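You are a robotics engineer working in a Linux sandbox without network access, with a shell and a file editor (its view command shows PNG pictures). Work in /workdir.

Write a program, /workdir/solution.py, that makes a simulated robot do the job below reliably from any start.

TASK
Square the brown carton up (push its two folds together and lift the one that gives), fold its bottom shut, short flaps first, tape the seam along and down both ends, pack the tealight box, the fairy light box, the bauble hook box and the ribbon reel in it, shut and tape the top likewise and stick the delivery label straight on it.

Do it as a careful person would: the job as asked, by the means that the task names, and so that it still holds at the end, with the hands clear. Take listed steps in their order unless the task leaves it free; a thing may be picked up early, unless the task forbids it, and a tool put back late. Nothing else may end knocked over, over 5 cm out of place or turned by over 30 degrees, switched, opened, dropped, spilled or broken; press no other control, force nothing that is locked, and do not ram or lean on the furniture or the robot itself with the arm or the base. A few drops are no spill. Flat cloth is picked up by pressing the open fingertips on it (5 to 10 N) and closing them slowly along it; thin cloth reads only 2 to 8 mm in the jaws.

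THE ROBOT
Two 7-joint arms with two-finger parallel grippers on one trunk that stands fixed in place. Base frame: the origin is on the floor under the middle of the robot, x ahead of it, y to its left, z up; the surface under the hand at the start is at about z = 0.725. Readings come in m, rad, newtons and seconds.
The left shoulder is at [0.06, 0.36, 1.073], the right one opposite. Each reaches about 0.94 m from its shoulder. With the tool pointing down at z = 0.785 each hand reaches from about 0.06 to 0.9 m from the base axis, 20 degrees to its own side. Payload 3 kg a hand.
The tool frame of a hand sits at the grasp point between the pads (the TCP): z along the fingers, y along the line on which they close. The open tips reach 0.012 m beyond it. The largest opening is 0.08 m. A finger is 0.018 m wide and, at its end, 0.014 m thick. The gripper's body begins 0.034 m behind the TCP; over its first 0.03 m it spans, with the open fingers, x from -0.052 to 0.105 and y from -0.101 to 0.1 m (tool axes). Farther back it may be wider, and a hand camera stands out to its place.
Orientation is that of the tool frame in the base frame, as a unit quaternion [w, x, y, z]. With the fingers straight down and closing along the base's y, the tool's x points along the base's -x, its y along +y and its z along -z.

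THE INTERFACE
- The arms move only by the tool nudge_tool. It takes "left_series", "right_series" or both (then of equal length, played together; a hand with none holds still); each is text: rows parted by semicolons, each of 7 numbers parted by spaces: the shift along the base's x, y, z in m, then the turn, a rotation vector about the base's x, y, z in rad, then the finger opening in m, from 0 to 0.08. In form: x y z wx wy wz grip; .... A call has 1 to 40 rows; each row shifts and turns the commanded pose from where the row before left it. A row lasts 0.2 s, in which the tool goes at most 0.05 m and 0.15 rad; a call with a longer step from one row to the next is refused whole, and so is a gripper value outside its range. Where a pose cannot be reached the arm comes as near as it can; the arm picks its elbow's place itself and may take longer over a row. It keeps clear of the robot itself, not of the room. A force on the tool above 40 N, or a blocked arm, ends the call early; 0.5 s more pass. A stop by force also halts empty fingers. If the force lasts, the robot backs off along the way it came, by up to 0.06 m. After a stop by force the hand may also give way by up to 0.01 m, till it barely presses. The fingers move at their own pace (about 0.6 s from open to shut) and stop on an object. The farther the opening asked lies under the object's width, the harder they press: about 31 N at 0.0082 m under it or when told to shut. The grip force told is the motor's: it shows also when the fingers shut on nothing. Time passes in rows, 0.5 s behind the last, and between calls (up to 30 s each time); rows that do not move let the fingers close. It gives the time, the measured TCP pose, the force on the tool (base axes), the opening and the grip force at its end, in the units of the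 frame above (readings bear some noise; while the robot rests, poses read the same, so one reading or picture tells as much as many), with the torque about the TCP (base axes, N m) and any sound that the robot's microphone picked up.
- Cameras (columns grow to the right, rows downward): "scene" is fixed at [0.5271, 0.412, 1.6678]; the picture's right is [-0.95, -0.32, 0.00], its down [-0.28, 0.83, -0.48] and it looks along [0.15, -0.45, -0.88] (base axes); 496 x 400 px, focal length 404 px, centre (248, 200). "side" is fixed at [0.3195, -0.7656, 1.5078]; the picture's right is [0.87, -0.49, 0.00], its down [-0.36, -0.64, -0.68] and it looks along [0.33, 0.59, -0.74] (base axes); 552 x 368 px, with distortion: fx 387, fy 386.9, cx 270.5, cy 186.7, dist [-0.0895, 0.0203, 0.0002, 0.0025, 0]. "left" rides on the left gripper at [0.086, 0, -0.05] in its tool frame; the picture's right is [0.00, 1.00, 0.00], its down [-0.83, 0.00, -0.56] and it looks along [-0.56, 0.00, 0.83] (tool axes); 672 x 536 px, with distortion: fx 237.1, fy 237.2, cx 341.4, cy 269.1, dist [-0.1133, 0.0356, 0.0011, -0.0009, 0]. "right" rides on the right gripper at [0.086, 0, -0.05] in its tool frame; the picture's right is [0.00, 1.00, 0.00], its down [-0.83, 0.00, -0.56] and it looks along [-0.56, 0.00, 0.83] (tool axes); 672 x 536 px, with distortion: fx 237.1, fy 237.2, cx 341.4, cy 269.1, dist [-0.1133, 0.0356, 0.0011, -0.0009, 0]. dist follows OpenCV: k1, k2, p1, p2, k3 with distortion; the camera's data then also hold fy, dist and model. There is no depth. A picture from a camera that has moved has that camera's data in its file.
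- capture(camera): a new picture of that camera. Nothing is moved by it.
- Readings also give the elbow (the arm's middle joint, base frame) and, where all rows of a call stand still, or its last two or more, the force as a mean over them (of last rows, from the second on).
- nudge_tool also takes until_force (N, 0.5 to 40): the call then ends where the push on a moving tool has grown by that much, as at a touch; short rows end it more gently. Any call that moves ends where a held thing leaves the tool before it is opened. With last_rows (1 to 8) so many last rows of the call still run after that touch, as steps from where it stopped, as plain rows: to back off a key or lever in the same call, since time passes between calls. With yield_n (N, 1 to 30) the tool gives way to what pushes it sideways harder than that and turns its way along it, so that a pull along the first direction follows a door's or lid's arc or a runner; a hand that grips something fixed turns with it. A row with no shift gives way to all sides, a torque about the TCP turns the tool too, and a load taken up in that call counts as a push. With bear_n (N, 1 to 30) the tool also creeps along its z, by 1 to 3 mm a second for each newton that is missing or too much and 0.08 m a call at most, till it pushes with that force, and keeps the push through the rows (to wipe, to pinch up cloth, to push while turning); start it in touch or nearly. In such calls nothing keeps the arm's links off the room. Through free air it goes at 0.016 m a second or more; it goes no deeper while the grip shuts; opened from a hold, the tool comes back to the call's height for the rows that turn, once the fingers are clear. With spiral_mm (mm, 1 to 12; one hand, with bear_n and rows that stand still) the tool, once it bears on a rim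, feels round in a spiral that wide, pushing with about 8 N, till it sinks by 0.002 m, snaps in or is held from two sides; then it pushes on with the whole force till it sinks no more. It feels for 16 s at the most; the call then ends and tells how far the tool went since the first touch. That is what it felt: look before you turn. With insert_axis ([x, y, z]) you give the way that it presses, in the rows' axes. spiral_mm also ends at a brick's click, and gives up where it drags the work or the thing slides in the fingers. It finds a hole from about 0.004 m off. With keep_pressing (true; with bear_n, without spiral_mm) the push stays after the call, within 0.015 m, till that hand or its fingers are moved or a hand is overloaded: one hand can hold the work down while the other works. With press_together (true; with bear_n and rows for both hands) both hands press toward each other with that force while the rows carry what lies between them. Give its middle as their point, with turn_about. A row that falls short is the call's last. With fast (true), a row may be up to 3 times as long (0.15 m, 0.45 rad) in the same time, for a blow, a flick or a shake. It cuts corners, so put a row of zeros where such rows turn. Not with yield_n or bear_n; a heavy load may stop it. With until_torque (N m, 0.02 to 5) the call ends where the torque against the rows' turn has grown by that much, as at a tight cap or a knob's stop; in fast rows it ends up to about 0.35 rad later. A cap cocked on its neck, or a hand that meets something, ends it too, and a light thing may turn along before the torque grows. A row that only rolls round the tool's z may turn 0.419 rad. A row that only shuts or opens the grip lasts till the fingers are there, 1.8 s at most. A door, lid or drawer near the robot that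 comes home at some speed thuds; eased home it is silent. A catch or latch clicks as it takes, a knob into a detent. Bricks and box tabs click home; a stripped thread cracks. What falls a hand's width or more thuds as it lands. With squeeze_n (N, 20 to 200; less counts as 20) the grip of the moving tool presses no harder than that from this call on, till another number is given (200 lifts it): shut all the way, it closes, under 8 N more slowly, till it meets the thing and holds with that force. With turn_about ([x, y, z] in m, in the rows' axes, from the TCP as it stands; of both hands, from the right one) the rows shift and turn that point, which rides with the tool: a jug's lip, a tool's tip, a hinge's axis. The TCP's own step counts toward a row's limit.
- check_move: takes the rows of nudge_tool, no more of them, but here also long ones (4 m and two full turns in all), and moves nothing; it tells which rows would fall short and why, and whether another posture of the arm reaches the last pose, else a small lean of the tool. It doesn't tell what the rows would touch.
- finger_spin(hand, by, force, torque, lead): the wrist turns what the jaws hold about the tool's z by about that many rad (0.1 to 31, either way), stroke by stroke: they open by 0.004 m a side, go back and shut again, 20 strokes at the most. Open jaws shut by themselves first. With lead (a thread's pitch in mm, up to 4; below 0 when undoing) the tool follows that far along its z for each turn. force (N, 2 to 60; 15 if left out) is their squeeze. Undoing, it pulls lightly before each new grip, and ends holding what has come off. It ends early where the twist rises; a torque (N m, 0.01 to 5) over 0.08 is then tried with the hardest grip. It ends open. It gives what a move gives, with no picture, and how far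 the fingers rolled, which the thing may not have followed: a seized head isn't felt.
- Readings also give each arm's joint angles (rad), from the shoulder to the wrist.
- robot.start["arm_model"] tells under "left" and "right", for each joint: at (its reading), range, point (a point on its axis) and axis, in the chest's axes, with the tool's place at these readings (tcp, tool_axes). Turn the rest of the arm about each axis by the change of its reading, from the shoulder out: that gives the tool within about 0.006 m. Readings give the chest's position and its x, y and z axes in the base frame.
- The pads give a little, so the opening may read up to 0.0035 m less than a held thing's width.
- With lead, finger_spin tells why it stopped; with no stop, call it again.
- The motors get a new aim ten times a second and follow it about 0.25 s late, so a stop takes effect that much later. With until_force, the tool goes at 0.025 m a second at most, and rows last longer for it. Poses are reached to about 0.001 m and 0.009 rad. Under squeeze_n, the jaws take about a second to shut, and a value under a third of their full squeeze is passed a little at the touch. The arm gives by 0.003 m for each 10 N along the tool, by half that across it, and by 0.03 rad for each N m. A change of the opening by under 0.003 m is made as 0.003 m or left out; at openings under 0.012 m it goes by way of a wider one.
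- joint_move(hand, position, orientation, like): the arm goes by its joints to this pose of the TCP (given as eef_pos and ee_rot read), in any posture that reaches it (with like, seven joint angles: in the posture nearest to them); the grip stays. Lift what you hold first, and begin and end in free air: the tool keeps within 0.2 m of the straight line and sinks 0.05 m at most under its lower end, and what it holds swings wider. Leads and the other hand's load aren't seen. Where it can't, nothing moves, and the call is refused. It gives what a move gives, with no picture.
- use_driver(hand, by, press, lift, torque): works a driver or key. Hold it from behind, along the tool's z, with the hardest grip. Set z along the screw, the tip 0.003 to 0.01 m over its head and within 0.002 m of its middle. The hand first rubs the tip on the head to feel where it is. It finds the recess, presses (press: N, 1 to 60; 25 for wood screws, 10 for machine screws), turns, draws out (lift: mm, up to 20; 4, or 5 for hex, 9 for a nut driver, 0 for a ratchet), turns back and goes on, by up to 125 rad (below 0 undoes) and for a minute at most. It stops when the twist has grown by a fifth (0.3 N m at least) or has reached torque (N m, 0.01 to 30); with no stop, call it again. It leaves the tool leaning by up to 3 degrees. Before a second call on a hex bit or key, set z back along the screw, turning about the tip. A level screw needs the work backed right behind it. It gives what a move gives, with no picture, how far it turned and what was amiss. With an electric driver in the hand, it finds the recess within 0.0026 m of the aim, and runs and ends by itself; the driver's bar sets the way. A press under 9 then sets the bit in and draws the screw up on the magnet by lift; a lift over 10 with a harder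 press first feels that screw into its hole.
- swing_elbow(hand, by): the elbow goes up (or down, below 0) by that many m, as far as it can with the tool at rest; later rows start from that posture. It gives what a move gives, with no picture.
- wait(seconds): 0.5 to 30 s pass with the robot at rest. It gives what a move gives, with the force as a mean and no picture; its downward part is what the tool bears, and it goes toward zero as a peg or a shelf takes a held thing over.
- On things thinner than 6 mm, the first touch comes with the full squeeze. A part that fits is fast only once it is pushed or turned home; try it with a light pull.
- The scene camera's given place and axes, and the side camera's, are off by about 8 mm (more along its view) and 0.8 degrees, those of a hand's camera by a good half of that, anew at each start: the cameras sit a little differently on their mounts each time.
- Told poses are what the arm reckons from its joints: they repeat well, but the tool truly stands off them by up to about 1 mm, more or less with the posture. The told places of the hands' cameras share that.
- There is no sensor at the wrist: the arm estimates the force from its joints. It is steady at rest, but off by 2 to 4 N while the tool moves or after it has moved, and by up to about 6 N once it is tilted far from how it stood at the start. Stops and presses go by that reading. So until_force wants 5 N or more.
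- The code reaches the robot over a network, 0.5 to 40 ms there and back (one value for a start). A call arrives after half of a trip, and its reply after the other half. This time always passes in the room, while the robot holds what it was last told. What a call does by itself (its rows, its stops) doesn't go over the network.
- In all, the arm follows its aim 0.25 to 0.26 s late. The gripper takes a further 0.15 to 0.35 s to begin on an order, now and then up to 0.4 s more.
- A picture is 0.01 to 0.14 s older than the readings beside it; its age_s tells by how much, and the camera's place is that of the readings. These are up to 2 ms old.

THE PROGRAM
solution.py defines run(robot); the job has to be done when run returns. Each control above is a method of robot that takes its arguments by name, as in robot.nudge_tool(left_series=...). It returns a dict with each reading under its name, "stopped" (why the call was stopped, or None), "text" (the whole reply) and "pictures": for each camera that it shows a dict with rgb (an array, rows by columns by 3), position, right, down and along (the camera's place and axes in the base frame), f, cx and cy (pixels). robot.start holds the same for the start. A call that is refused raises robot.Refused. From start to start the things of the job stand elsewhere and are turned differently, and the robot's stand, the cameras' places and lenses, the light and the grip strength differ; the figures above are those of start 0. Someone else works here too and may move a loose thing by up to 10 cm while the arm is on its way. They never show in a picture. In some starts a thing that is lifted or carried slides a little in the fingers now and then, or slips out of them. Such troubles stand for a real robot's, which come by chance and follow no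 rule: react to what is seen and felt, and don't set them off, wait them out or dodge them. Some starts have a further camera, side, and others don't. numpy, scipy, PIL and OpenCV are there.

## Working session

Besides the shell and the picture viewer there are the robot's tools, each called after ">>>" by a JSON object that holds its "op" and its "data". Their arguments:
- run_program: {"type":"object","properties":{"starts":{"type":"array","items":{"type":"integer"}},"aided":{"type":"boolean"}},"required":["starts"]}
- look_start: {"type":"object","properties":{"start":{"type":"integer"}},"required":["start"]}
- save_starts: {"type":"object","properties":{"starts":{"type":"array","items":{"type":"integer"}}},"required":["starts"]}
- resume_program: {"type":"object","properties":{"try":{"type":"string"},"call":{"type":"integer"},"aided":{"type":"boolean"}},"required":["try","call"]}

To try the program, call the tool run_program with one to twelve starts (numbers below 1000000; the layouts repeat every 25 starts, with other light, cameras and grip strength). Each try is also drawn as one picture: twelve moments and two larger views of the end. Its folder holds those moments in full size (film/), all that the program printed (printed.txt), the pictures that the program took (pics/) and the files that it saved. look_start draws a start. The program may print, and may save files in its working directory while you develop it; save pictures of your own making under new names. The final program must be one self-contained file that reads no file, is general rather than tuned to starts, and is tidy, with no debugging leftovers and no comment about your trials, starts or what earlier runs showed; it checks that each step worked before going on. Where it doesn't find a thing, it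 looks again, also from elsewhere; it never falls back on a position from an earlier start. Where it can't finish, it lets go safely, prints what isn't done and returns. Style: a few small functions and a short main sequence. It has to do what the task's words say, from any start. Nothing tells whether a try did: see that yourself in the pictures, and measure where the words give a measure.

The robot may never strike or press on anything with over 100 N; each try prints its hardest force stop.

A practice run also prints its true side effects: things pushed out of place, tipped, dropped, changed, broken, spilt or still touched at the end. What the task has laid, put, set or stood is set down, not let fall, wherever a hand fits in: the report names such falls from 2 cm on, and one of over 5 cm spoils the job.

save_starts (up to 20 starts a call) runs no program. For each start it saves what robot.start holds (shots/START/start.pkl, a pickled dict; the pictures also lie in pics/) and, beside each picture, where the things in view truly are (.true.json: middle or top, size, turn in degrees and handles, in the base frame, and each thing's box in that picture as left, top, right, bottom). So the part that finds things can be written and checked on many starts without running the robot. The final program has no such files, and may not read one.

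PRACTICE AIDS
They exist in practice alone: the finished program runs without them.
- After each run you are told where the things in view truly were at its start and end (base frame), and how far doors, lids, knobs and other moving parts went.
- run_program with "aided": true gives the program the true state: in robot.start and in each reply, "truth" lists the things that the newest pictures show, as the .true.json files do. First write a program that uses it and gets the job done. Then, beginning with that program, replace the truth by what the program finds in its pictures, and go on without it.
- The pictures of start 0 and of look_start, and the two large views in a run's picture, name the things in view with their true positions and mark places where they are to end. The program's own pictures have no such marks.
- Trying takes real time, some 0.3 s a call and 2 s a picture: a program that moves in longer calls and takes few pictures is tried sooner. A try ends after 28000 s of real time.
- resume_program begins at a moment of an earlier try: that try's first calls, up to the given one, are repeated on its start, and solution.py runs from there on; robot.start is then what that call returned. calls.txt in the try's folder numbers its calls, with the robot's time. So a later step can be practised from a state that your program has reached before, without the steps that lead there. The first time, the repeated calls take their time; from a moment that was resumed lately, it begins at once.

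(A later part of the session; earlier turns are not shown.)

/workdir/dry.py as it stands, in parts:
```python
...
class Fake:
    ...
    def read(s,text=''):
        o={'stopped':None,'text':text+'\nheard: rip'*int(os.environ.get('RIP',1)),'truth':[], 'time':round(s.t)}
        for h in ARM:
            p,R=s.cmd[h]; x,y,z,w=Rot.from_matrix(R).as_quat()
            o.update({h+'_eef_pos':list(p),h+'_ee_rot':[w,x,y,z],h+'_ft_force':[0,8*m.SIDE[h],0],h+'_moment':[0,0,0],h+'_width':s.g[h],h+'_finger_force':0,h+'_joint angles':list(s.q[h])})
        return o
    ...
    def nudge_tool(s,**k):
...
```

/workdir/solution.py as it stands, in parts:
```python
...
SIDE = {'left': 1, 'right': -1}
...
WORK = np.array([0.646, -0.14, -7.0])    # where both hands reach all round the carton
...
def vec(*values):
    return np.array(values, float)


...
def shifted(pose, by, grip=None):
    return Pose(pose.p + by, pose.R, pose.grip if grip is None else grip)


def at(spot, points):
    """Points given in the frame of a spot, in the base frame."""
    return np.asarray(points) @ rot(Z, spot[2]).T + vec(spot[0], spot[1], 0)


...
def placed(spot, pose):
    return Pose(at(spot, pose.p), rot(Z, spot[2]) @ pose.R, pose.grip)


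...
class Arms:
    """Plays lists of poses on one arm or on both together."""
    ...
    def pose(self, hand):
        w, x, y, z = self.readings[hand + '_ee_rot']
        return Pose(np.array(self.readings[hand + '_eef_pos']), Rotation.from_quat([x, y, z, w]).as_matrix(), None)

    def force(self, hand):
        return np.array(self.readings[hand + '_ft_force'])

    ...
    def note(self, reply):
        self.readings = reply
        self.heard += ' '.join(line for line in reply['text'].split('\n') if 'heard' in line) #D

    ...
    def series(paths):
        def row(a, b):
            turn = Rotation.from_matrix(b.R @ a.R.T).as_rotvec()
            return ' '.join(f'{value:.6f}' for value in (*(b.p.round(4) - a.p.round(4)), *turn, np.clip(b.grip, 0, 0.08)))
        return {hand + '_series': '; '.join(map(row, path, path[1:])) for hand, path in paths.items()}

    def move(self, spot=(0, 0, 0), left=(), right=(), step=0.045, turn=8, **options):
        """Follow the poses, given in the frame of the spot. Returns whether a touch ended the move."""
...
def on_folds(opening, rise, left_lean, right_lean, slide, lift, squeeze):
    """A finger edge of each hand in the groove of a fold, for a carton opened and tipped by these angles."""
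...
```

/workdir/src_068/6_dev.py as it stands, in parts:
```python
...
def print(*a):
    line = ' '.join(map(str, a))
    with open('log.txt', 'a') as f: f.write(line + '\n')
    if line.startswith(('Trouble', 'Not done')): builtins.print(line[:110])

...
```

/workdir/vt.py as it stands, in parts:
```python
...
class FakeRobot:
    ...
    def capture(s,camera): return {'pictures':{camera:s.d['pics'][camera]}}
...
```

```bash
cd /workdir; head -8 runs/071_start165/printed.txt; grep -n "^LENGTH\|^CARD\|^FOLD\|^WIDTH\|^HEIGHT" src/*.py; sed -n 1,60p src/2_shapes.py; cd runs/071_start165;  python3 ../../mont.py /tmp/a.png 3 0.9 b_side.png b_left.png b_right.png ../069_start165/b_side.png ../069_start165/b_left.png ../069_start165/b_right.png
```

```text
b 133.6 [ 0.1 -0.4  0.1] [-0.1 -1.6  9.8] 
     brown carton {'centre': [0.662, -0.034, 0.805], 'yaw': -97.0, 'tilt': 45, 'foot_top_z': [0.726, 0.884]}
     brown carton left wall {'centre': [0.662, -0.032, 0.886], 'moves': 'turns', 'axis': [-0.99, 0.12, 0.0], 'pivot': [0.653, -0.107, 0.884], 'now': 45.0, 'shut_open': [90.0, 0.0]}
     brown carton right wall {'centre': [0.643, -0.187, 0.727], 'moves': 'turns', 'axis': [-0.99, 0.12, 0.0], 'pivot': [0.652, -0.112, 0.728], 'now': 45.0, 'shut_open': [90.0, 0.0]}
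     brown carton back wall {'centre': [0.644, -0.185, 0.808], 'moves': 'turns', 'axis': [-0.99, 0.12, 0.0], 'pivot': [0.635, -0.261, 0.729], 'now': 135.0, 'shut_open': [90.0, 0.0]}
c 135.2 [-0.2 -0.3  0.1] [ 0.9  1.7 -1.2] 
     brown carton {'centre': [0.666, 0.0, 0.739], 'yaw': -97.0, 'tilt': 7, 'foot_top_z': [0.725, 0.754]}
     brown carton back wall {'centre': [0.654, -0.095, 0.859], 'moves': 'turns', 'axis': [-0.99, 0.12, 0.0], 'pivot': [0.641, -0.203, 0.844], 'now': 123.1, 'shut_open': [90.0, 0.0]}
src/2_shapes.py:4:CARD = 0.0035
src/2_shapes.py:5:LENGTH, WIDTH, HEIGHT, FLAP = 0.22, 0.15, 0.102, 0.0755     # from crease to crease
src/2_shapes.py:7:FOLD = (LENGTH + WIDTH) / 2      # from the middle of the flat carton to either fold
# ---------------------------------------------------------------- shapes
# A shape is a list of prisms, and a prism is an array of its two end polygons.

CARD = 0.0035
LENGTH, WIDTH, HEIGHT, FLAP = 0.22, 0.15, 0.102, 0.0755     # from crease to crease
STEP = 0.004                     # the short flaps' creases lie this much nearer to the middle
FOLD = (LENGTH + WIDTH) / 2      # from the middle of the flat carton to either fold
GOODS = {'tealight box': (0.118, 0.042, 0.036), 'fairy light box': (0.085, 0.05, 0.04),
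         'bauble hook box': (0.065, 0.045, 0.025), 'ribbon reel': (0.056, 0.056, 0.03)}
LABEL = (0.114, 0.076)
FEEDER = TABLE + 0.075
HANDLE = vec(-0.0774, -0.0254, TABLE + 0.029)                # where the tape gun is gripped, from its roll's middle
ROLLER = vec(0.1044, -0.0596, TABLE + 0.029)
ROLLER_RADIUS = 0.012

# The tape gun lies hub up, but may fall on any side, or stay on edge with its tail propped up.
# For each lie its turn and the height of its roll's middle.
HUB_UP, HUB_DOWN, ON_ROLL, ON_ROLLER = range(4)
LIES = [(np.eye(3), 0.029), (rot(X, 180), 0.029), (rot(Y, -20.7) @ rot(X, -90), 0.0528), (rot(Y, -6.9) @ rot(X, 90), 0.0587),
        *[(rot(Y, pitch) @ rot(X, lean - 90), 0.056) for pitch, lean in ((-4, 0), (12, 0), (28, 0), (28, 24), (28, -24))]]

# The squared carton turns about its cross axis by quarters; each stance has its own middle height.
FLAT, ON_END, BOTTOM_UP, ON_OTHER_END, UPRIGHT = range(5)
MIDDLE = TABLE + vec(CARD, LENGTH / 2 + CARD, HEIGHT / 2 + FLAP, LENGTH / 2 + CARD, (HEIGHT + CARD) / 2)
OUTWARD = (-X, X, Y, -Y)         # near, far, left and right wall
SHORT, LONG = slice(1, 3), slice(3, 5)    # the flaps in a form
SPLAYED = vec(0, -46, -46, -55, -55)

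# The hand as boxes in the tool frame: body, cable block, camera, camera stalk and wrist.
HAND = [((-0.02, -0.102, -0.06), (0.02, 0.102, -0.034)), ((-0.031, -0.102, -0.125), (0.031, 0.102, -0.06)),
        ((-0.052, -0.015, -0.08), (0, 0.015, -0.045)), ((0.068, -0.013, -0.075), (0.105, 0.013, -0.04)),
        ((0, -0.013, -0.085), (0.105, 0.013, -0.06)), ((-0.055, -0.055, -0.3), (0.055, 0.055, -0.1))]


def slab(corner, a, b, c):
    ring = corner + np.array([0 * a, a, a + b, b])
    return np.array([ring, ring + c])


def block(x, y, z):
    """A box between the given limits."""
    return slab(vec(x[0], y[0], z[0]), (x[1] - x[0]) * X, (y[1] - y[0]) * Y, (z[1] - z[0]) * Z)


def drum(x, y, radius, z):
    angles = np.arange(0, 360, 18)
    return np.array([np.c_[x + radius * cos(angles), y + radius * sin(angles), 0 * angles + level] for level in z])


def flat_shape():
    long, short = HEIGHT / 2 + FLAP, HEIGHT / 2 + FLAP - STEP
    return [block((-long, long), (FOLD - LENGTH, FOLD), (TABLE, TABLE + CARD)),
            block((-long, long), (-FOLD, LENGTH - FOLD), (TABLE + 0.009, TABLE + 0.0125)),
            block((-short, short), (-FOLD, FOLD), (TABLE + 0.003, TABLE + 0.0085))]


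def carton_shape(stance, form):
    """The squared carton. Its form is its shear and the angles of the flaps at the end that is (or will next be) up."""
    shear, lower = form[0], 90 if stance >= ON_OTHER_END else 0
    shape = []
```

View /tmp/a.png

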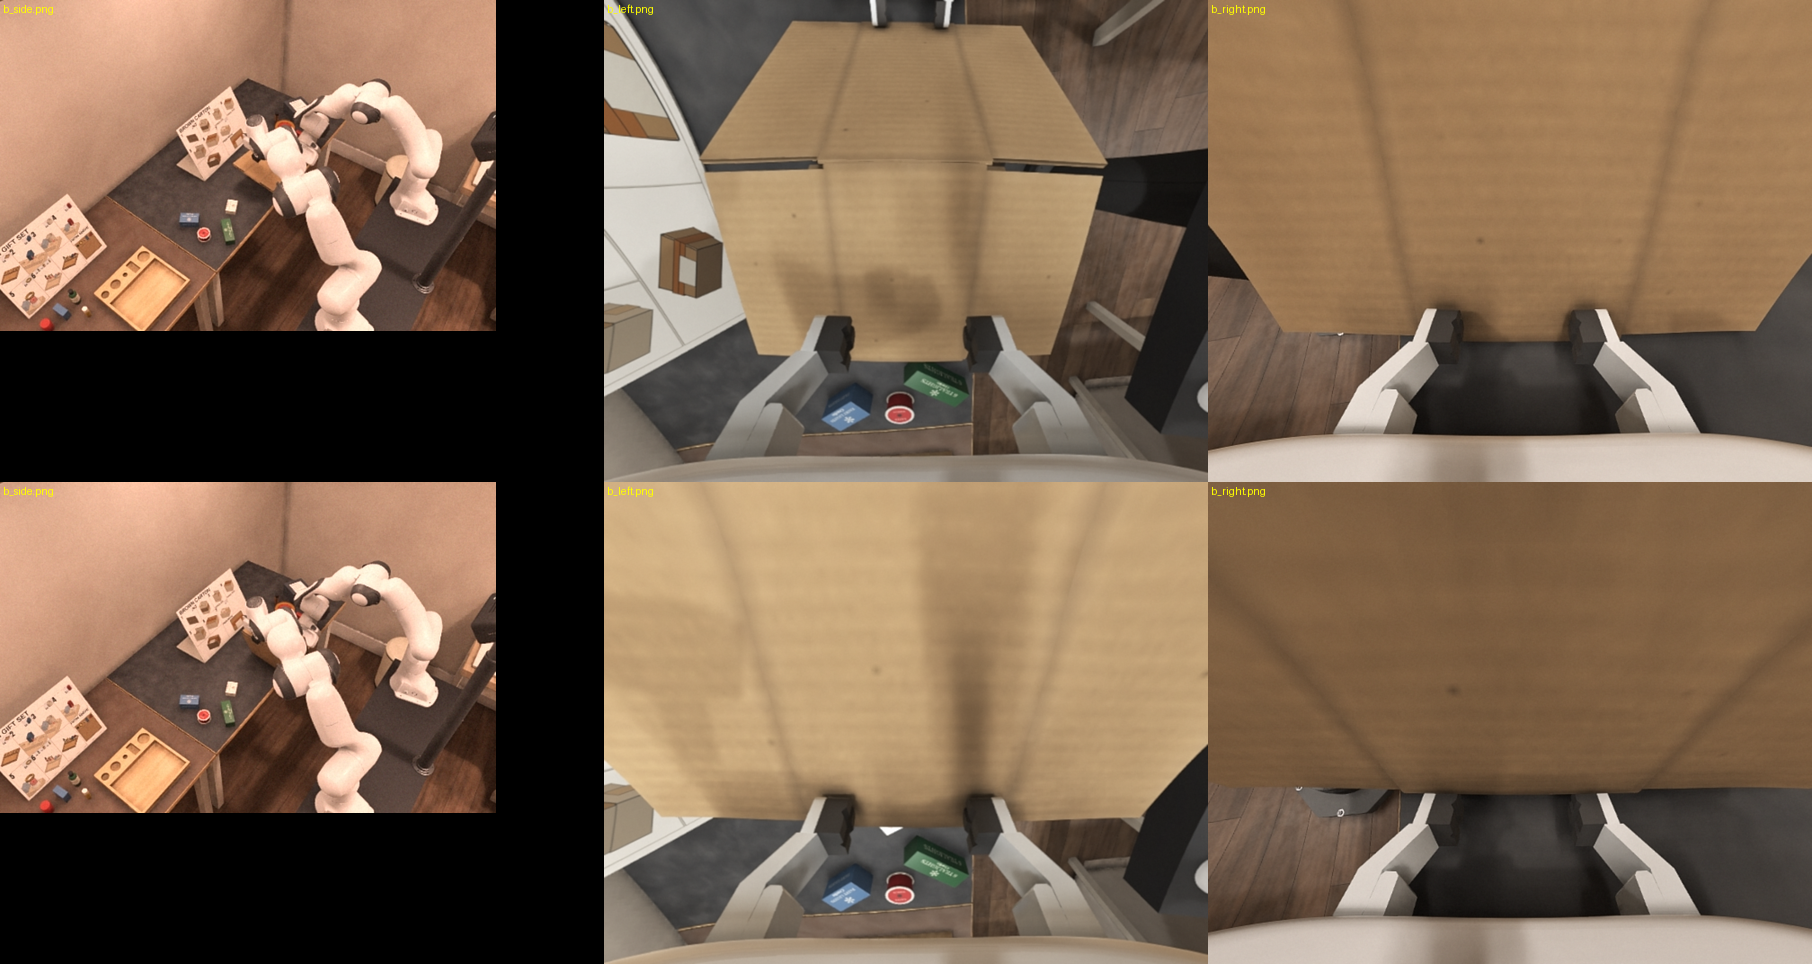

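```bash
cd /workdir; cat > dev/x_tip.py <<'E'


def run(robot):
    np.set_printoptions(suppress=True, linewidth=200)
    arms = Arms(robot)
    goal = vec(*at(WORK, 0.0365 * Y)[:2], WORK[2])
    bent = (135, 43, 80, 32, -0.04, 0.008, 0.002)
    l, r = on_folds(*bent)
    arms.goal = {'left': placed(goal, l), 'right': placed(goal, r)}
    def shot(tag):
        T = {}
        for c in ('left', 'right'):
            r = robot.capture(camera=c); cv2.imwrite(f'{tag}_{c}.png', r['pictures'][c]['rgb'][..., ::-1])
            T.update({x['name']: x for x in r['truth']})
        print(tag, arms.readings['time'], arms.force('left'), arms.force('right'), arms.heard, T['brown carton']['tilt'], [(n[13:], x['now'], x['pivot']) for n, x in T.items() if 'wall' in n and 'now' in x][:2]); arms.heard = ''
    keys = KEYS
    ways = []
    for share in np.linspace(0, 1, 5 * len(keys) - 4)[1:]:
        key = [np.interp(share, np.linspace(0, 1, len(keys)), column) for column in zip(*keys)]
        ways.append([placed(goal, pose) for pose in on_folds(*key)])
    paths = arms.paths({'left': [l for l, _ in ways], 'right': [r for _, r in ways]}, 0.01, 3)
    n = len(paths['left']); print(n)
    cuts = [0] + [c for c in CUTS if c < n - 1] + [n - 1]
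    for a, b in zip(cuts, cuts[1:]):
        arms.note(robot.nudge_tool(**arms.series({h: p[a:b + 1] for h, p in paths.items()})))
        print('   ', np.round(arms.readings['left_joint angles'], 2), np.round(arms.readings['right_joint angles'], 2), [(1000 * (arms.pose(h).p - paths[h][b].p)).round(1) for h in SIDE])
        shot(f'r{b:02d}')
bent = (135, 43, 80, 32, -0.04, 0.008, 0.002)
E
cat src/[1-5]_*.py dev/x_tip.py > solution.py; cat >> solution.py <<'E'
KEYS = [bent, (115, 62, 45, 48, 0, 0.008, 0.002), (100, 74, 25, 58, 0.03, 0.003, 0.002), (90, 78, 15, 58, 0.04, 0.0005, 0.002), (84, 76, 15, 56, 0.04, 0.0005, 0.002)]
CUTS = [14, 17, 20, 23, 26, 30]
E
```

```text
(no output)
```

>>> {"op": "resume_program", "data": {"try": "068_start165", "call": 53, "aided": true}}

```text
start 165: the program ran to its end; ended at 137 s after 21 calls; force stops 0; side effects: order carton back is still touched; order carton left is still touched; picture: runs/072_start165/film.png
truly, at the start (base frame, m): brown carton middle [0.689, -0.057, 0.727], turned -70.0 degrees; tealight box middle [0.642, 0.266, 0.743], turned -41.0 degrees; brown carton inside top [0.647, -0.072, 0.803], turned -70.0 degrees; fairy light box middle [0.821, 0.32, 0.745], turned 35.0 degrees; bauble hook box middle [0.715, 0.142, 0.737], turned 117.0 degrees; ribbon reel middle [0.939, 0.248, 0.74], turned 80.0 degrees; delivery label middle [0.8, -0.617, 0.8], turned -117.0 degrees; brown carton back bottom flap middle [0.656, -0.228, 0.736], turned to 0.0 degrees (shut 90.0, open 0.0); brown carton front bottom flap middle [0.605, -0.087, 0.727], turned to 0.0 degrees (shut 90.0, open 0.0); brown carton left bottom flap middle [0.597, -0.052, 0.733], turned to 0.0 degrees (shut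 90.0, open 0.0); brown carton back wall middle [0.739, -0.198, 0.736], turned to 178.0 degrees (shut 90.0, open 0.0); brown carton left wall middle [0.677, -0.024, 0.733], turned to 2.0 degrees (shut 90.0, open 0.0); brown carton back top flap middle [0.823, -0.168, 0.736], turned to 0.0 degrees (shut 90.0, open 0.0); brown carton front top flap middle [0.772, -0.027, 0.727], turned to 0.0 degrees (shut 90.0, open 0.0); brown carton left top flap middle [0.757, 0.005, 0.733], turned to 0.0 degrees (shut 90.0, open 0.0); red tape gun middle [0.754, -0.448, 0.754], turned -6.0 degrees
truly, at the end (base frame, m): brown carton middle [0.657, -0.067, 0.832], turned -97.0 degrees; tealight box middle [0.642, 0.266, 0.743], turned -41.0 degrees; brown carton inside top [0.604, -0.134, 0.856], turned -97.0 degrees; fairy light box middle [0.821, 0.32, 0.745], turned 35.0 degrees; bauble hook box middle [0.715, 0.142, 0.737], turned 117.0 degrees; ribbon reel middle [0.72, 0.34, 0.74], turned -1.0 degrees; delivery label middle [0.8, -0.617, 0.8], turned -117.0 degrees; brown carton left wall middle [0.652, -0.109, 0.939], turned to 71.8 degrees (shut 90.0, open 0.0); brown carton right wall middle [0.644, -0.178, 0.727], turned to 71.8 degrees (shut 90.0, open 0.0); brown carton back wall middle [0.639, -0.22, 0.834], turned to 108.2 degrees (shut 90.0, open 0.0); brown carton left bottom flap middle [0.568, -0.099, 0.939], turned to 0.0 degrees (shut 90.0, open 0.0); brown carton left top flap middle [0.737, -0.12, 0.939], turned to 0.0 degrees (shut 90.0, open 0.0); brown carton right bottom flap middle [0.56, -0.167, 0.727], turned to 0.1 degrees (shut 90.0, open 0.0); brown carton back bottom flap middle [0.551, -0.209, 0.834], turned to 0.0 degrees (shut 90.0, open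 0.0); brown carton back top flap middle [0.727, -0.23, 0.834], turned to 0.0 degrees (shut 90.0, open 0.0); brown carton front bottom flap middle [0.569, -0.057, 0.832], turned to 0.1 degrees (shut 90.0, open 0.0)
truly, parts that move: brown carton back bottom flap turns from 90 (shut) to 0 (open) degrees: 0 at the start, 0 to 0 on the way, 0 at the end; brown carton front bottom flap turns from 90 (shut) to 0 (open) degrees: 0 at the start, 0 to 0.1 on the way, 0.1 at the end; brown carton left bottom flap turns from 90 (shut) to 0 (open) degrees: 0 at the start, 0 to 0 on the way, 0 at the end; brown carton back wall turns from 90 (shut) to 0 (open) degrees: 178 at the start, 45 to 178 on the way, 108.2 at the end; brown carton left wall turns from 90 (shut) to 0 (open) degrees: 2 at the start, 2 to 135 on the way, 71.8 at the end; brown carton back top flap turns from 90 (shut) to 0 (open) degrees: 0 at the start, 0 to 0 on the way, 0 at the end; brown carton front top flap turns from 90 (shut) to 0 (open) degrees: 0 at the start, 0 to 0.1 on the way, 0.1 at the end; brown carton left top flap turns from 90 (shut) to 0 (open) degrees: 0 at the start, 0 to 0 on the way, 0 at the end
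36
    [-0.25  0.79  0.83  1.75  0.43  0.62  1.47] [ 0.35  0.48 -0.33  2.08  1.31  1.    0.76] [array([-0. ,  0.7,  0.7]), array([-0.1, -1. ,  0.2])]
r14 129.6 [ 3.7  0.5 -0.4] [ 0.2 -0.7  1.7]  66 [('back wall', 71.2, [0.637, -0.235, 0.83]), ('left wall', 108.8, [0.648, -0.145, 1.03])]
    [-0.17  0.72  0.75  1.73  0.36  0.65  1.57] [ 0.3   0.52 -0.32  2.06  1.35  1.05  0.7 ] [array([0.4, 1.1, 1.3]), array([-0.4, -0.8,  0.7])]
r17 130.8 [ 0.6  1.1 -0.5] [-1.3 -3.1  0.4]  69 [('back wall', 81.0, [0.636, -0.247, 0.802]), ('left wall', 99.0, [0.645, -0.169, 1.008])]
    [-0.09  0.68  0.67  1.71  0.28  0.68  1.68] [ 0.26  0.58 -0.3   2.04  1.4   1.1   0.62] [array([-0.1,  1.1,  0.4]), array([-0.1,  0.4, -0.5])]
r20 131.9 [ 2.3  0.7 -0.8] [-0.1  0.3  0.1]  71 [('back wall', 108.8, [0.634, -0.263, 0.729]), ('left wall', 71.2, [0.642, -0.193, 0.937])]
    [0.   0.65 0.6  1.67 0.19 0.73 1.78] [ 0.22  0.64 -0.28  2.02  1.43  1.15  0.58] [array([0.2, 0.1, 0.5]), array([0. , 0. , 0.2])]
r23 133.1 [ 2.2  0.2 -1.1] [-0.3  1.1  0.4]  72 [('back wall', 107.8, [0.634, -0.263, 0.729]), ('left wall', 72.2, [0.642, -0.196, 0.938])]
    [0.09 0.64 0.52 1.64 0.1  0.78 1.88] [ 0.18  0.7  -0.26  1.99  1.46  1.18  0.53] [array([-0.1,  1.6,  1.2]), array([-0.3, -0.7,  0.2])]
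r26 134.3 [1.2 1.9 0.6] [-0.7 -1.4  0. ]  71 [('back wall', 108.7, [0.634, -0.261, 0.729]), ('left wall', 71.3, [0.643, -0.191, 0.937])]
    [ 0.2   0.64  0.44  1.56 -0.02  0.88  2.  ] [ 0.18  0.77 -0.27  1.95  1.49  1.19  0.49] [array([0.1, 0.7, 2.8]), array([ 0.3, -3. ,  0.6])]
r30 135.7 [0.5 2.8 4.5] [-1.8 -5.9  1.9]  73 [('left wall', 73.3, [0.642, -0.191, 0.939]), ('back wall', 106.7, [0.635, -0.253, 0.729])]
    [ 0.18  0.63  0.44  1.58 -0.02  0.87  1.99] [ 0.2   0.79 -0.27  1.94  1.49  1.16  0.5 ] [array([-0. ,  0.2,  2.8]), array([ 0. , -2.3,  0.4])]
r35 137.3 [0.4 1.7 5.4] [-1.3 -4.5  2.6]  72 [('left wall', 71.8, [0.643, -0.184, 0.938]), ('right wall', 71.8, [0.653, -0.103, 0.728])]
```

```bash
cd /workdir; cat runs/072_start165/printed.txt
```

```text
36
    [-0.25  0.79  0.83  1.75  0.43  0.62  1.47] [ 0.35  0.48 -0.33  2.08  1.31  1.    0.76] [array([-0. ,  0.7,  0.7]), array([-0.1, -1. ,  0.2])]
r14 129.6 [ 3.7  0.5 -0.4] [ 0.2 -0.7  1.7]  66 [('back wall', 71.2, [0.637, -0.235, 0.83]), ('left wall', 108.8, [0.648, -0.145, 1.03])]
    [-0.17  0.72  0.75  1.73  0.36  0.65  1.57] [ 0.3   0.52 -0.32  2.06  1.35  1.05  0.7 ] [array([0.4, 1.1, 1.3]), array([-0.4, -0.8,  0.7])]
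r17 130.8 [ 0.6  1.1 -0.5] [-1.3 -3.1  0.4]  69 [('back wall', 81.0, [0.636, -0.247, 0.802]), ('left wall', 99.0, [0.645, -0.169, 1.008])]
    [-0.09  0.68  0.67  1.71  0.28  0.68  1.68] [ 0.26  0.58 -0.3   2.04  1.4   1.1   0.62] [array([-0.1,  1.1,  0.4]), array([-0.1,  0.4, -0.5])]
r20 131.9 [ 2.3  0.7 -0.8] [-0.1  0.3  0.1]  71 [('back wall', 108.8, [0.634, -0.263, 0.729]), ('left wall', 71.2, [0.642, -0.193, 0.937])]
    [0.   0.65 0.6  1.67 0.19 0.73 1.78] [ 0.22  0.64 -0.28  2.02  1.43  1.15  0.58] [array([0.2, 0.1, 0.5]), array([0. , 0. , 0.2])]
r23 133.1 [ 2.2  0.2 -1.1] [-0.3  1.1  0.4]  72 [('back wall', 107.8, [0.634, -0.263, 0.729]), ('left wall', 72.2, [0.642, -0.196, 0.938])]
    [0.09 0.64 0.52 1.64 0.1  0.78 1.88] [ 0.18  0.7  -0.26  1.99  1.46  1.18  0.53] [array([-0.1,  1.6,  1.2]), array([-0.3, -0.7,  0.2])]
r26 134.3 [1.2 1.9 0.6] [-0.7 -1.4  0. ]  71 [('back wall', 108.7, [0.634, -0.261, 0.729]), ('left wall', 71.3, [0.643, -0.191, 0.937])]
    [ 0.2   0.64  0.44  1.56 -0.02  0.88  2.  ] [ 0.18  0.77 -0.27  1.95  1.49  1.19  0.49] [array([0.1, 0.7, 2.8]), array([ 0.3, -3. ,  0.6])]
r30 135.7 [0.5 2.8 4.5] [-1.8 -5.9  1.9]  73 [('left wall', 73.3, [0.642, -0.191, 0.939]), ('back wall', 106.7, [0.635, -0.253, 0.729])]
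    [ 0.18  0.63  0.44  1.58 -0.02  0.87  1.99] [ 0.2   0.79 -0.27  1.94  1.49  1.16  0.5 ] [array([-0. ,  0.2,  2.8]), array([ 0. , -2.3,  0.4])]
r35 137.3 [0.4 1.7 5.4] [-1.3 -4.5  2.6]  72 [('left wall', 71.8, [0.643, -0.184, 0.938]), ('right wall', 71.8, [0.653, -0.103, 0.728])]
```

```bash
cd /workdir; cat src/[1-5]_*.py dev/x_tip.py > solution.py; cat >> solution.py <<'E'
KEYS = [bent, (126, 60, 52, 44, 0, 0.008, 0.002), (120, 74, 28, 55, 0.032, 0.002, 0.002), (113, 78, 18, 58, 0.034, -0.003, 0.002), (98, 78, 15, 58, 0.037, -0.003, 0.002), (84, 76, 15, 56, 0.04, -0.002, 0.002)]
CUTS = [14, 20, 24, 27, 30, 33, 36, 39, 42]
E
```

```text
(no output)
```

>>> {"op": "resume_program", "data": {"try": "068_start165", "call": 53, "aided": true}}

```text
start 165: the program ran to its end; ended at 137 s after 21 calls; force stops 0; side effects: order carton is still touched; picture: runs/073_start165/film.png
truly, at the start (base frame, m): brown carton middle [0.689, -0.057, 0.727], turned -70.0 degrees; tealight box middle [0.642, 0.266, 0.743], turned -41.0 degrees; brown carton inside top [0.647, -0.072, 0.803], turned -70.0 degrees; fairy light box middle [0.821, 0.32, 0.745], turned 35.0 degrees; bauble hook box middle [0.715, 0.142, 0.737], turned 117.0 degrees; ribbon reel middle [0.939, 0.248, 0.74], turned 80.0 degrees; delivery label middle [0.8, -0.617, 0.8], turned -117.0 degrees; brown carton back bottom flap middle [0.656, -0.228, 0.736], turned to 0.0 degrees (shut 90.0, open 0.0); brown carton front bottom flap middle [0.605, -0.087, 0.727], turned to 0.0 degrees (shut 90.0, open 0.0); brown carton left bottom flap middle [0.597, -0.052, 0.733], turned to 0.0 degrees (shut 90.0, open 0.0); brown carton back wall middle [0.739, -0.198, 0.736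], turned to 178.0 degrees (shut 90.0, open 0.0); brown carton left wall middle [0.677, -0.024, 0.733], turned to 2.0 degrees (shut 90.0, open 0.0); brown carton back top flap middle [0.823, -0.168, 0.736], turned to 0.0 degrees (shut 90.0, open 0.0); brown carton front top flap middle [0.772, -0.027, 0.727], turned to 0.0 degrees (shut 90.0, open 0.0); brown carton left top flap middle [0.757, 0.005, 0.733], turned to 0.0 degrees (shut 90.0, open 0.0); red tape gun middle [0.754, -0.448, 0.754], turned -6.0 degrees
truly, at the end (base frame, m): brown carton middle [0.656, -0.07, 0.835], turned -97.0 degrees; tealight box middle [0.642, 0.266, 0.743], turned -41.0 degrees; brown carton inside top [0.603, -0.139, 0.853], turned -97.0 degrees; fairy light box middle [0.821, 0.32, 0.745], turned 35.0 degrees; bauble hook box middle [0.715, 0.142, 0.737], turned 117.0 degrees; ribbon reel middle [0.72, 0.34, 0.74], turned -1.0 degrees; delivery label middle [0.8, -0.617, 0.8], turned -117.0 degrees; brown carton left wall middle [0.65, -0.121, 0.945], turned to 76.8 degrees (shut 90.0, open 0.0); brown carton right wall middle [0.644, -0.171, 0.727], turned to 76.8 degrees (shut 90.0, open 0.0); brown carton back wall middle [0.637, -0.222, 0.836], turned to 103.2 degrees (shut 90.0, open 0.0); brown carton left bottom flap middle [0.566, -0.111, 0.945], turned to 0.0 degrees (shut 90.0, open 0.0); brown carton left top flap middle [0.734, -0.132, 0.945], turned to 0.0 degrees (shut 90.0, open 0.0); brown carton right bottom flap middle [0.559, -0.161, 0.727], turned to 0.1 degrees (shut 90.0, open 0.0); brown carton back bottom flap middle [0.549, -0.212, 0.836], turned to 0.0 degrees (shut 90.0, open 0.0); brown carton back top flap middle [0.726, -0.233, 0.836], turned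 to 0.0 degrees (shut 90.0, open 0.0); brown carton front bottom flap middle [0.568, -0.059, 0.835], turned to 0.1 degrees (shut 90.0, open 0.0)
truly, parts that move: brown carton back bottom flap turns from 90 (shut) to 0 (open) degrees: 0 at the start, 0 to 0 on the way, 0 at the end; brown carton front bottom flap turns from 90 (shut) to 0 (open) degrees: 0 at the start, 0 to 0.1 on the way, 0.1 at the end; brown carton left bottom flap turns from 90 (shut) to 0 (open) degrees: 0 at the start, 0 to 0 on the way, 0 at the end; brown carton back wall turns from 90 (shut) to 0 (open) degrees: 178 at the start, 45 to 178 on the way, 103.2 at the end; brown carton left wall turns from 90 (shut) to 0 (open) degrees: 2 at the start, 2 to 135 on the way, 76.8 at the end; brown carton back top flap turns from 90 (shut) to 0 (open) degrees: 0 at the start, 0 to 0 on the way, 0 at the end; brown carton front top flap turns from 90 (shut) to 0 (open) degrees: 0 at the start, 0 to 0.1 on the way, 0.1 at the end; brown carton left top flap turns from 90 (shut) to 0 (open) degrees: 0 at the start, 0 to 0 on the way, 0 at the end
36
    [-0.2   0.74  0.78  1.75  0.38  0.64  1.55] [ 0.35  0.49 -0.31  2.06  1.35  1.    0.75] [array([-0.2,  0.7, -0.3]), array([ 0. , -0.1, -0.7])]
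r14 129.4 [ 2.9  0.1 -1.7] [-0.6 -0.1  0. ]  66 [('left wall', 125.4, [0.651, -0.114, 1.062]), ('right wall', 125.4, [0.649, -0.126, 0.732])]
    [0.02 0.65 0.58 1.67 0.18 0.74 1.81] [ 0.28  0.57 -0.28  2.04  1.44  1.1   0.64] [array([-0.2,  0.8,  1.5]), array([-0.1, -0.5,  0. ])]
r20 131.3 [0.2 1.7 0. ] [-0.4 -0.7  0.5]  78 [('left wall', 116.8, [0.645, -0.164, 1.037]), ('right wall', 116.8, [0.653, -0.095, 0.727])]
    [0.14 0.64 0.49 1.6  0.05 0.82 1.94] [ 0.23  0.63 -0.27  2.02  1.46  1.15  0.58] [array([0.2, 0.8, 4.5]), array([ 0.2, -0.3,  0.6])]
r24 132.7 [-1.1  3.4  7.6] [ 1.  -1.1 -1.1]  80 [('left wall', 111.8, [0.642, -0.185, 1.023]), ('right wall', 111.8, [0.653, -0.095, 0.727])]
    [0.18 0.64 0.45 1.57 0.   0.86 1.99] [ 0.2   0.68 -0.26  2.    1.47  1.18  0.54] [array([0.4, 1.1, 5. ]), array([ 0.2, -0.6,  1. ])]
r27 133.9 [-1.5  1.2  8.8] [ 0.  -0.9  1.1]  80 [('left wall', 103.4, [0.641, -0.196, 1.003]), ('right wall', 103.4, [0.653, -0.096, 0.728])]
    [ 0.2   0.64  0.44  1.56 -0.02  0.88  2.  ] [ 0.18  0.73 -0.25  1.97  1.48  1.18  0.51] [array([0.3, 0.9, 5.5]), array([-0.3,  0.9,  0.6])]
r30 135.1 [ 0.4  1.4 10. ] [ 0.4 -0.5  0.1]  80 [('back wall', 100.3, [0.635, -0.245, 0.729]), ('left wall', 79.7, [0.639, -0.206, 0.945])]
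    [ 0.19  0.64  0.44  1.57 -0.02  0.87  2.  ] [ 0.2   0.77 -0.27  1.96  1.5   1.17  0.49] [array([0.3, 0.2, 4.6]), array([-0.5,  0.2,  0.2])]
r33 136.3 [-0.9  2.4  8.2] [-0.8  2.  -0.3]  78 [('back wall', 101.9, [0.635, -0.245, 0.729]), ('left wall', 78.1, [0.64, -0.201, 0.944])]
    [ 0.18  0.63  0.44  1.58 -0.01  0.87  1.99] [ 0.2   0.79 -0.27  1.94  1.5   1.16  0.49] [array([0.4, 0.6, 4. ]), array([-0.2, -0. ,  0.1])]
r35 137.2 [ 1.2 -0.1  6. ] [-0.3  1.1  0.9]  77 [('left wall', 76.8, [0.641, -0.196, 0.943]), ('right wall', 76.8, [0.653, -0.097, 0.728])]
```

```bash
cd /workdir; grep "^r" runs/073_start165/printed.txt
```

```text
r14 129.4 [ 2.9  0.1 -1.7] [-0.6 -0.1  0. ]  66 [('left wall', 125.4, [0.651, -0.114, 1.062]), ('right wall', 125.4, [0.649, -0.126, 0.732])]
r20 131.3 [0.2 1.7 0. ] [-0.4 -0.7  0.5]  78 [('left wall', 116.8, [0.645, -0.164, 1.037]), ('right wall', 116.8, [0.653, -0.095, 0.727])]
r24 132.7 [-1.1  3.4  7.6] [ 1.  -1.1 -1.1]  80 [('left wall', 111.8, [0.642, -0.185, 1.023]), ('right wall', 111.8, [0.653, -0.095, 0.727])]
r27 133.9 [-1.5  1.2  8.8] [ 0.  -0.9  1.1]  80 [('left wall', 103.4, [0.641, -0.196, 1.003]), ('right wall', 103.4, [0.653, -0.096, 0.728])]
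r30 135.1 [ 0.4  1.4 10. ] [ 0.4 -0.5  0.1]  80 [('back wall', 100.3, [0.635, -0.245, 0.729]), ('left wall', 79.7, [0.639, -0.206, 0.945])]
r33 136.3 [-0.9  2.4  8.2] [-0.8  2.  -0.3]  78 [('back wall', 101.9, [0.635, -0.245, 0.729]), ('left wall', 78.1, [0.64, -0.201, 0.944])]
r35 137.2 [ 1.2 -0.1  6. ] [-0.3  1.1  0.9]  77 [('left wall', 76.8, [0.641, -0.196, 0.943]), ('right wall', 76.8, [0.653, -0.097, 0.728])]
```

```bash
cd /workdir; python3 - <<'E'
s=open('dev/x_tip.py').read()
s=s.replace("""        shot(f'r{b:02d}')
""","""        shot(f'r{b:02d}')
    left, right = arms.goal['left'], arms.goal['right']
    arms.move(right=[shifted(right, vec(0, -0.035, -0.015))], step=0.005)
    shot('r_c')
    arms.move(left=[shifted(left, vec(0, 0.015, 0.025))], step=0.005)
    shot('r_d')
    arms.move(left=[shifted(left, vec(0, 0.08, 0.06))], right=[shifted(right, vec(0, -0.07, 0.1))])
    shot('r_e')
""")
open('dev/x_tip.py','w').write(s)
E
cat src/[1-5]_*.py dev/x_tip.py > solution.py; cat >> solution.py <<'E'
KEYS = [bent, (135, 61, 56, 42, 0, 0.008, 0.002), (130, 76, 36, 56, 0.034, 0.003, 0.002), (116, 78, 20, 59, 0.036, -0.0015, 0.002), (98, 78, 15, 59, 0.037, -0.0015, 0.002)]
CUTS = [10, 15, 20, 23, 26, 29, 32, 35]
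E
```

```text
(no output)
```

>>> {"op": "resume_program", "data": {"try": "068_start165", "call": 53, "aided": true}}

```text
start 165: the program ran to its end; ended at 143 s after 33 calls; force stops 0; side effects: none; picture: runs/074_start165/film.png
truly, at the start (base frame, m): brown carton middle [0.689, -0.057, 0.727], turned -70.0 degrees; tealight box middle [0.642, 0.266, 0.743], turned -41.0 degrees; brown carton inside top [0.647, -0.072, 0.803], turned -70.0 degrees; fairy light box middle [0.821, 0.32, 0.745], turned 35.0 degrees; bauble hook box middle [0.715, 0.142, 0.737], turned 117.0 degrees; ribbon reel middle [0.939, 0.248, 0.74], turned 80.0 degrees; delivery label middle [0.8, -0.617, 0.8], turned -117.0 degrees; brown carton back bottom flap middle [0.656, -0.228, 0.736], turned to 0.0 degrees (shut 90.0, open 0.0); brown carton front bottom flap middle [0.605, -0.087, 0.727], turned to 0.0 degrees (shut 90.0, open 0.0); brown carton left bottom flap middle [0.597, -0.052, 0.733], turned to 0.0 degrees (shut 90.0, open 0.0); brown carton back wall middle [0.739, -0.198, 0.736], turned to 178.0 degrees (shut 90.0, open 0.0); brown carton left wall middle [0.677, -0.024, 0.733], turned to 2.0 degrees (shut 90.0, open 0.0); brown carton back top flap middle [0.823, -0.168, 0.736], turned to 0.0 degrees (shut 90.0, open 0.0); brown carton front top flap middle [0.772, -0.027, 0.727], turned to 0.0 degrees (shut 90.0, open 0.0); brown carton left top flap middle [0.757, 0.005, 0.733], turned to 0.0 degrees (shut 90.0, open 0.0); red tape gun middle [0.754, -0.448, 0.754], turned -6.0 degrees
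truly, at the end (base frame, m): brown carton middle [0.655, -0.079, 0.835], turned -97.0 degrees; tealight box middle [0.642, 0.266, 0.743], turned -41.0 degrees; brown carton inside top [0.602, -0.148, 0.852], turned -97.0 degrees; fairy light box middle [0.821, 0.32, 0.745], turned 35.0 degrees; bauble hook box middle [0.715, 0.142, 0.737], turned 117.0 degrees; ribbon reel middle [0.72, 0.34, 0.74], turned -1.0 degrees; delivery label middle [0.8, -0.617, 0.8], turned -117.0 degrees; brown carton back wall middle [0.637, -0.231, 0.836], turned to 102.7 degrees (shut 90.0, open 0.0); brown carton back top flap middle [0.726, -0.241, 0.836], turned to 0.0 degrees (shut 90.0, open 0.0); brown carton back bottom flap middle [0.549, -0.221, 0.836], turned to 0.0 degrees (shut 90.0, open 0.0); brown carton left wall middle [0.649, -0.131, 0.945], turned to 77.3 degrees (shut 90.0, open 0.0); brown carton left bottom flap middle [0.565, -0.121, 0.945], turned to 0.0 degrees (shut 90.0, open 0.0); brown carton left top flap middle [0.734, -0.141, 0.945], turned to 0.0 degrees (shut 90.0, open 0.0); brown carton right wall middle [0.644, -0.179, 0.727], turned to 77.3 degrees (shut 90.0, open 0.0); brown carton front bottom flap middle [0.567, -0.068, 0.835], turned to 0.1 degrees (shut 90.0, open 0.0); red tape gun middle [0.754, -0.448, 0.754], turned -6.0 degrees
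truly, parts that move: brown carton back bottom flap turns from 90 (shut) to 0 (open) degrees: 0 at the start, 0 to 0 on the way, 0 at the end; brown carton front bottom flap turns from 90 (shut) to 0 (open) degrees: 0 at the start, 0 to 0.1 on the way, 0.1 at the end; brown carton left bottom flap turns from 90 (shut) to 0 (open) degrees: 0 at the start, 0 to 0 on the way, 0 at the end; brown carton back wall turns from 90 (shut) to 0 (open) degrees: 178 at the start, 45 to 178 on the way, 102.7 at the end; brown carton left wall turns from 90 (shut) to 0 (open) degrees: 2 at the start, 2 to 135 on the way, 77.3 at the end; brown carton back top flap turns from 90 (shut) to 0 (open) degrees: 0 at the start, 0 to 0 on the way, 0 at the end; brown carton front top flap turns from 90 (shut) to 0 (open) degrees: 0 at the start, 0 to 0.1 on the way, 0.1 at the end; brown carton left top flap turns from 90 (shut) to 0 (open) degrees: 0 at the start, 0 to 0 on the way, 0 at the end
  -1.6] [-0.4 -5.4 -3.1]  62 [('left wall', 135.0, [0.656, -0.076, 1.073]), ('right wall', 135.0, [0.65, -0.137, 0.736])]
    [-0.23  0.77  0.82  1.74  0.41  0.63  1.51] [ 0.38  0.48 -0.3   2.06  1.35  0.99  0.78] [array([0. , 1.1, 0.8]), array([0.2, 0.3, 0.2])]
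r15 130.2 [ 3.7  0.9 -1.5] [ 0.   0.5 -1.6]  69 [('left wall', 134.5, [0.653, -0.106, 1.074]), ('right wall', 134.5, [0.65, -0.122, 0.732])]
    [-0.08  0.69  0.69  1.7   0.29  0.68  1.69] [ 0.3   0.55 -0.27  2.04  1.45  1.1   0.67] [array([0. , 1.4, 0.4]), array([0.2, 0.1, 0.2])]
r20 131.8 [2.8 1.5 0. ] [-0.7 -1.1 -1.1]  76 [('left wall', 131.9, [0.649, -0.138, 1.067]), ('right wall', 131.9, [0.652, -0.106, 0.73])]
    [-0.01  0.66  0.62  1.68  0.22  0.71  1.76] [ 0.28  0.57 -0.27  2.03  1.46  1.12  0.64] [array([0.1, 0.6, 0.2]), array([ 0.5,  0.1, -0.5])]
r23 133.0 [ 1.5  1.7 -0.5] [ 0.5 -1.  -1.1]  77 [('left wall', 127.7, [0.647, -0.151, 1.058]), ('right wall', 127.7, [0.653, -0.104, 0.728])]
    [0.05 0.65 0.56 1.65 0.14 0.75 1.84] [ 0.25  0.6  -0.26  2.02  1.47  1.15  0.61] [array([0.1, 0.7, 0.6]), array([ 0.2, -0.3, -0.3])]
r26 134.2 [ 1.7  0.4 -1.2] [-0.4  0.2 -0.4]  78 [('left wall', 123.2, [0.646, -0.162, 1.049]), ('right wall', 123.2, [0.653, -0.103, 0.727])]
    [0.12 0.65 0.51 1.61 0.07 0.8  1.92] [ 0.23  0.62 -0.26  2.01  1.47  1.17  0.59] [array([-0.1,  0.6,  1.3]), array([ 0.5, -0.1,  0.1])]
r29 135.3 [0.4 1.5 2.7] [0.3 0.8 0.4]  78 [('left wall', 118.7, [0.645, -0.172, 1.04]), ('right wall', 118.7, [0.653, -0.103, 0.727])]
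    [0.16 0.64 0.47 1.58 0.02 0.84 1.97] [ 0.2   0.67 -0.26  2.    1.48  1.19  0.55] [array([-0.4,  0.1,  1.8]), array([-0.2, -1. ,  0.3])]
r32 136.5 [1.6 1.5 2.2] [-0.1  0.9 -0.4]  78 [('left wall', 109.7, [0.643, -0.186, 1.021]), ('right wall', 109.7, [0.653, -0.103, 0.727])]
    [ 0.2   0.64  0.44  1.56 -0.02  0.87  2.01] [ 0.18  0.73 -0.26  1.97  1.48  1.2   0.51] [array([-0.2, -0.1,  2.1]), array([ 0. , -0.8,  0.7])]
r35 137.7 [1.7 0.6 4.7] [-1.2 -3.3  1.7]  78 [('left wall', 98.9, [0.641, -0.198, 0.996]), ('right wall', 98.9, [0.653, -0.103, 0.728])]
r_c 139.8 [1.8 0.9 5.9] [-0.3  1.4 -1.2]  78 [('left wall', 77.8, [0.64, -0.207, 0.944]), ('back wall', 102.2, [0.635, -0.253, 0.729])]
r_d 141.6 [ 0.6 -0.6 -0.7] [-0.2  1.4 -1.3]  77 [('back wall', 102.7, [0.635, -0.253, 0.729]), ('left wall', 77.3, [0.64, -0.205, 0.943])]
r_e 142.8 [ 0.9  0.4 -0.7] [-1.   0.6 -0.9]  77 [('back wall', 102.7, [0.635, -0.253, 0.729]), ('left wall', 77.3, [0.64, -0.205, 0.943])]
```

```bash
cd /workdir; grep "^r" runs/074_start165/printed.txt
```

```text
r10 128.6 [ 2.4  7.  -1.6] [-0.4 -5.4 -3.1]  62 [('left wall', 135.0, [0.656, -0.076, 1.073]), ('right wall', 135.0, [0.65, -0.137, 0.736])]
r15 130.2 [ 3.7  0.9 -1.5] [ 0.   0.5 -1.6]  69 [('left wall', 134.5, [0.653, -0.106, 1.074]), ('right wall', 134.5, [0.65, -0.122, 0.732])]
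r20 131.8 [2.8 1.5 0. ] [-0.7 -1.1 -1.1]  76 [('left wall', 131.9, [0.649, -0.138, 1.067]), ('right wall', 131.9, [0.652, -0.106, 0.73])]
r23 133.0 [ 1.5  1.7 -0.5] [ 0.5 -1.  -1.1]  77 [('left wall', 127.7, [0.647, -0.151, 1.058]), ('right wall', 127.7, [0.653, -0.104, 0.728])]
r26 134.2 [ 1.7  0.4 -1.2] [-0.4  0.2 -0.4]  78 [('left wall', 123.2, [0.646, -0.162, 1.049]), ('right wall', 123.2, [0.653, -0.103, 0.727])]
r29 135.3 [0.4 1.5 2.7] [0.3 0.8 0.4]  78 [('left wall', 118.7, [0.645, -0.172, 1.04]), ('right wall', 118.7, [0.653, -0.103, 0.727])]
r32 136.5 [1.6 1.5 2.2] [-0.1  0.9 -0.4]  78 [('left wall', 109.7, [0.643, -0.186, 1.021]), ('right wall', 109.7, [0.653, -0.103, 0.727])]
r35 137.7 [1.7 0.6 4.7] [-1.2 -3.3  1.7]  78 [('left wall', 98.9, [0.641, -0.198, 0.996]), ('right wall', 98.9, [0.653, -0.103, 0.728])]
r_c 139.8 [1.8 0.9 5.9] [-0.3  1.4 -1.2]  78 [('left wall', 77.8, [0.64, -0.207, 0.944]), ('back wall', 102.2, [0.635, -0.253, 0.729])]
r_d 141.6 [ 0.6 -0.6 -0.7] [-0.2  1.4 -1.3]  77 [('back wall', 102.7, [0.635, -0.253, 0.729]), ('left wall', 77.3, [0.64, -0.205, 0.943])]
r_e 142.8 [ 0.9  0.4 -0.7] [-1.   0.6 -0.9]  77 [('back wall', 102.7, [0.635, -0.253, 0.729]), ('left wall', 77.3, [0.64, -0.205, 0.943])]
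```

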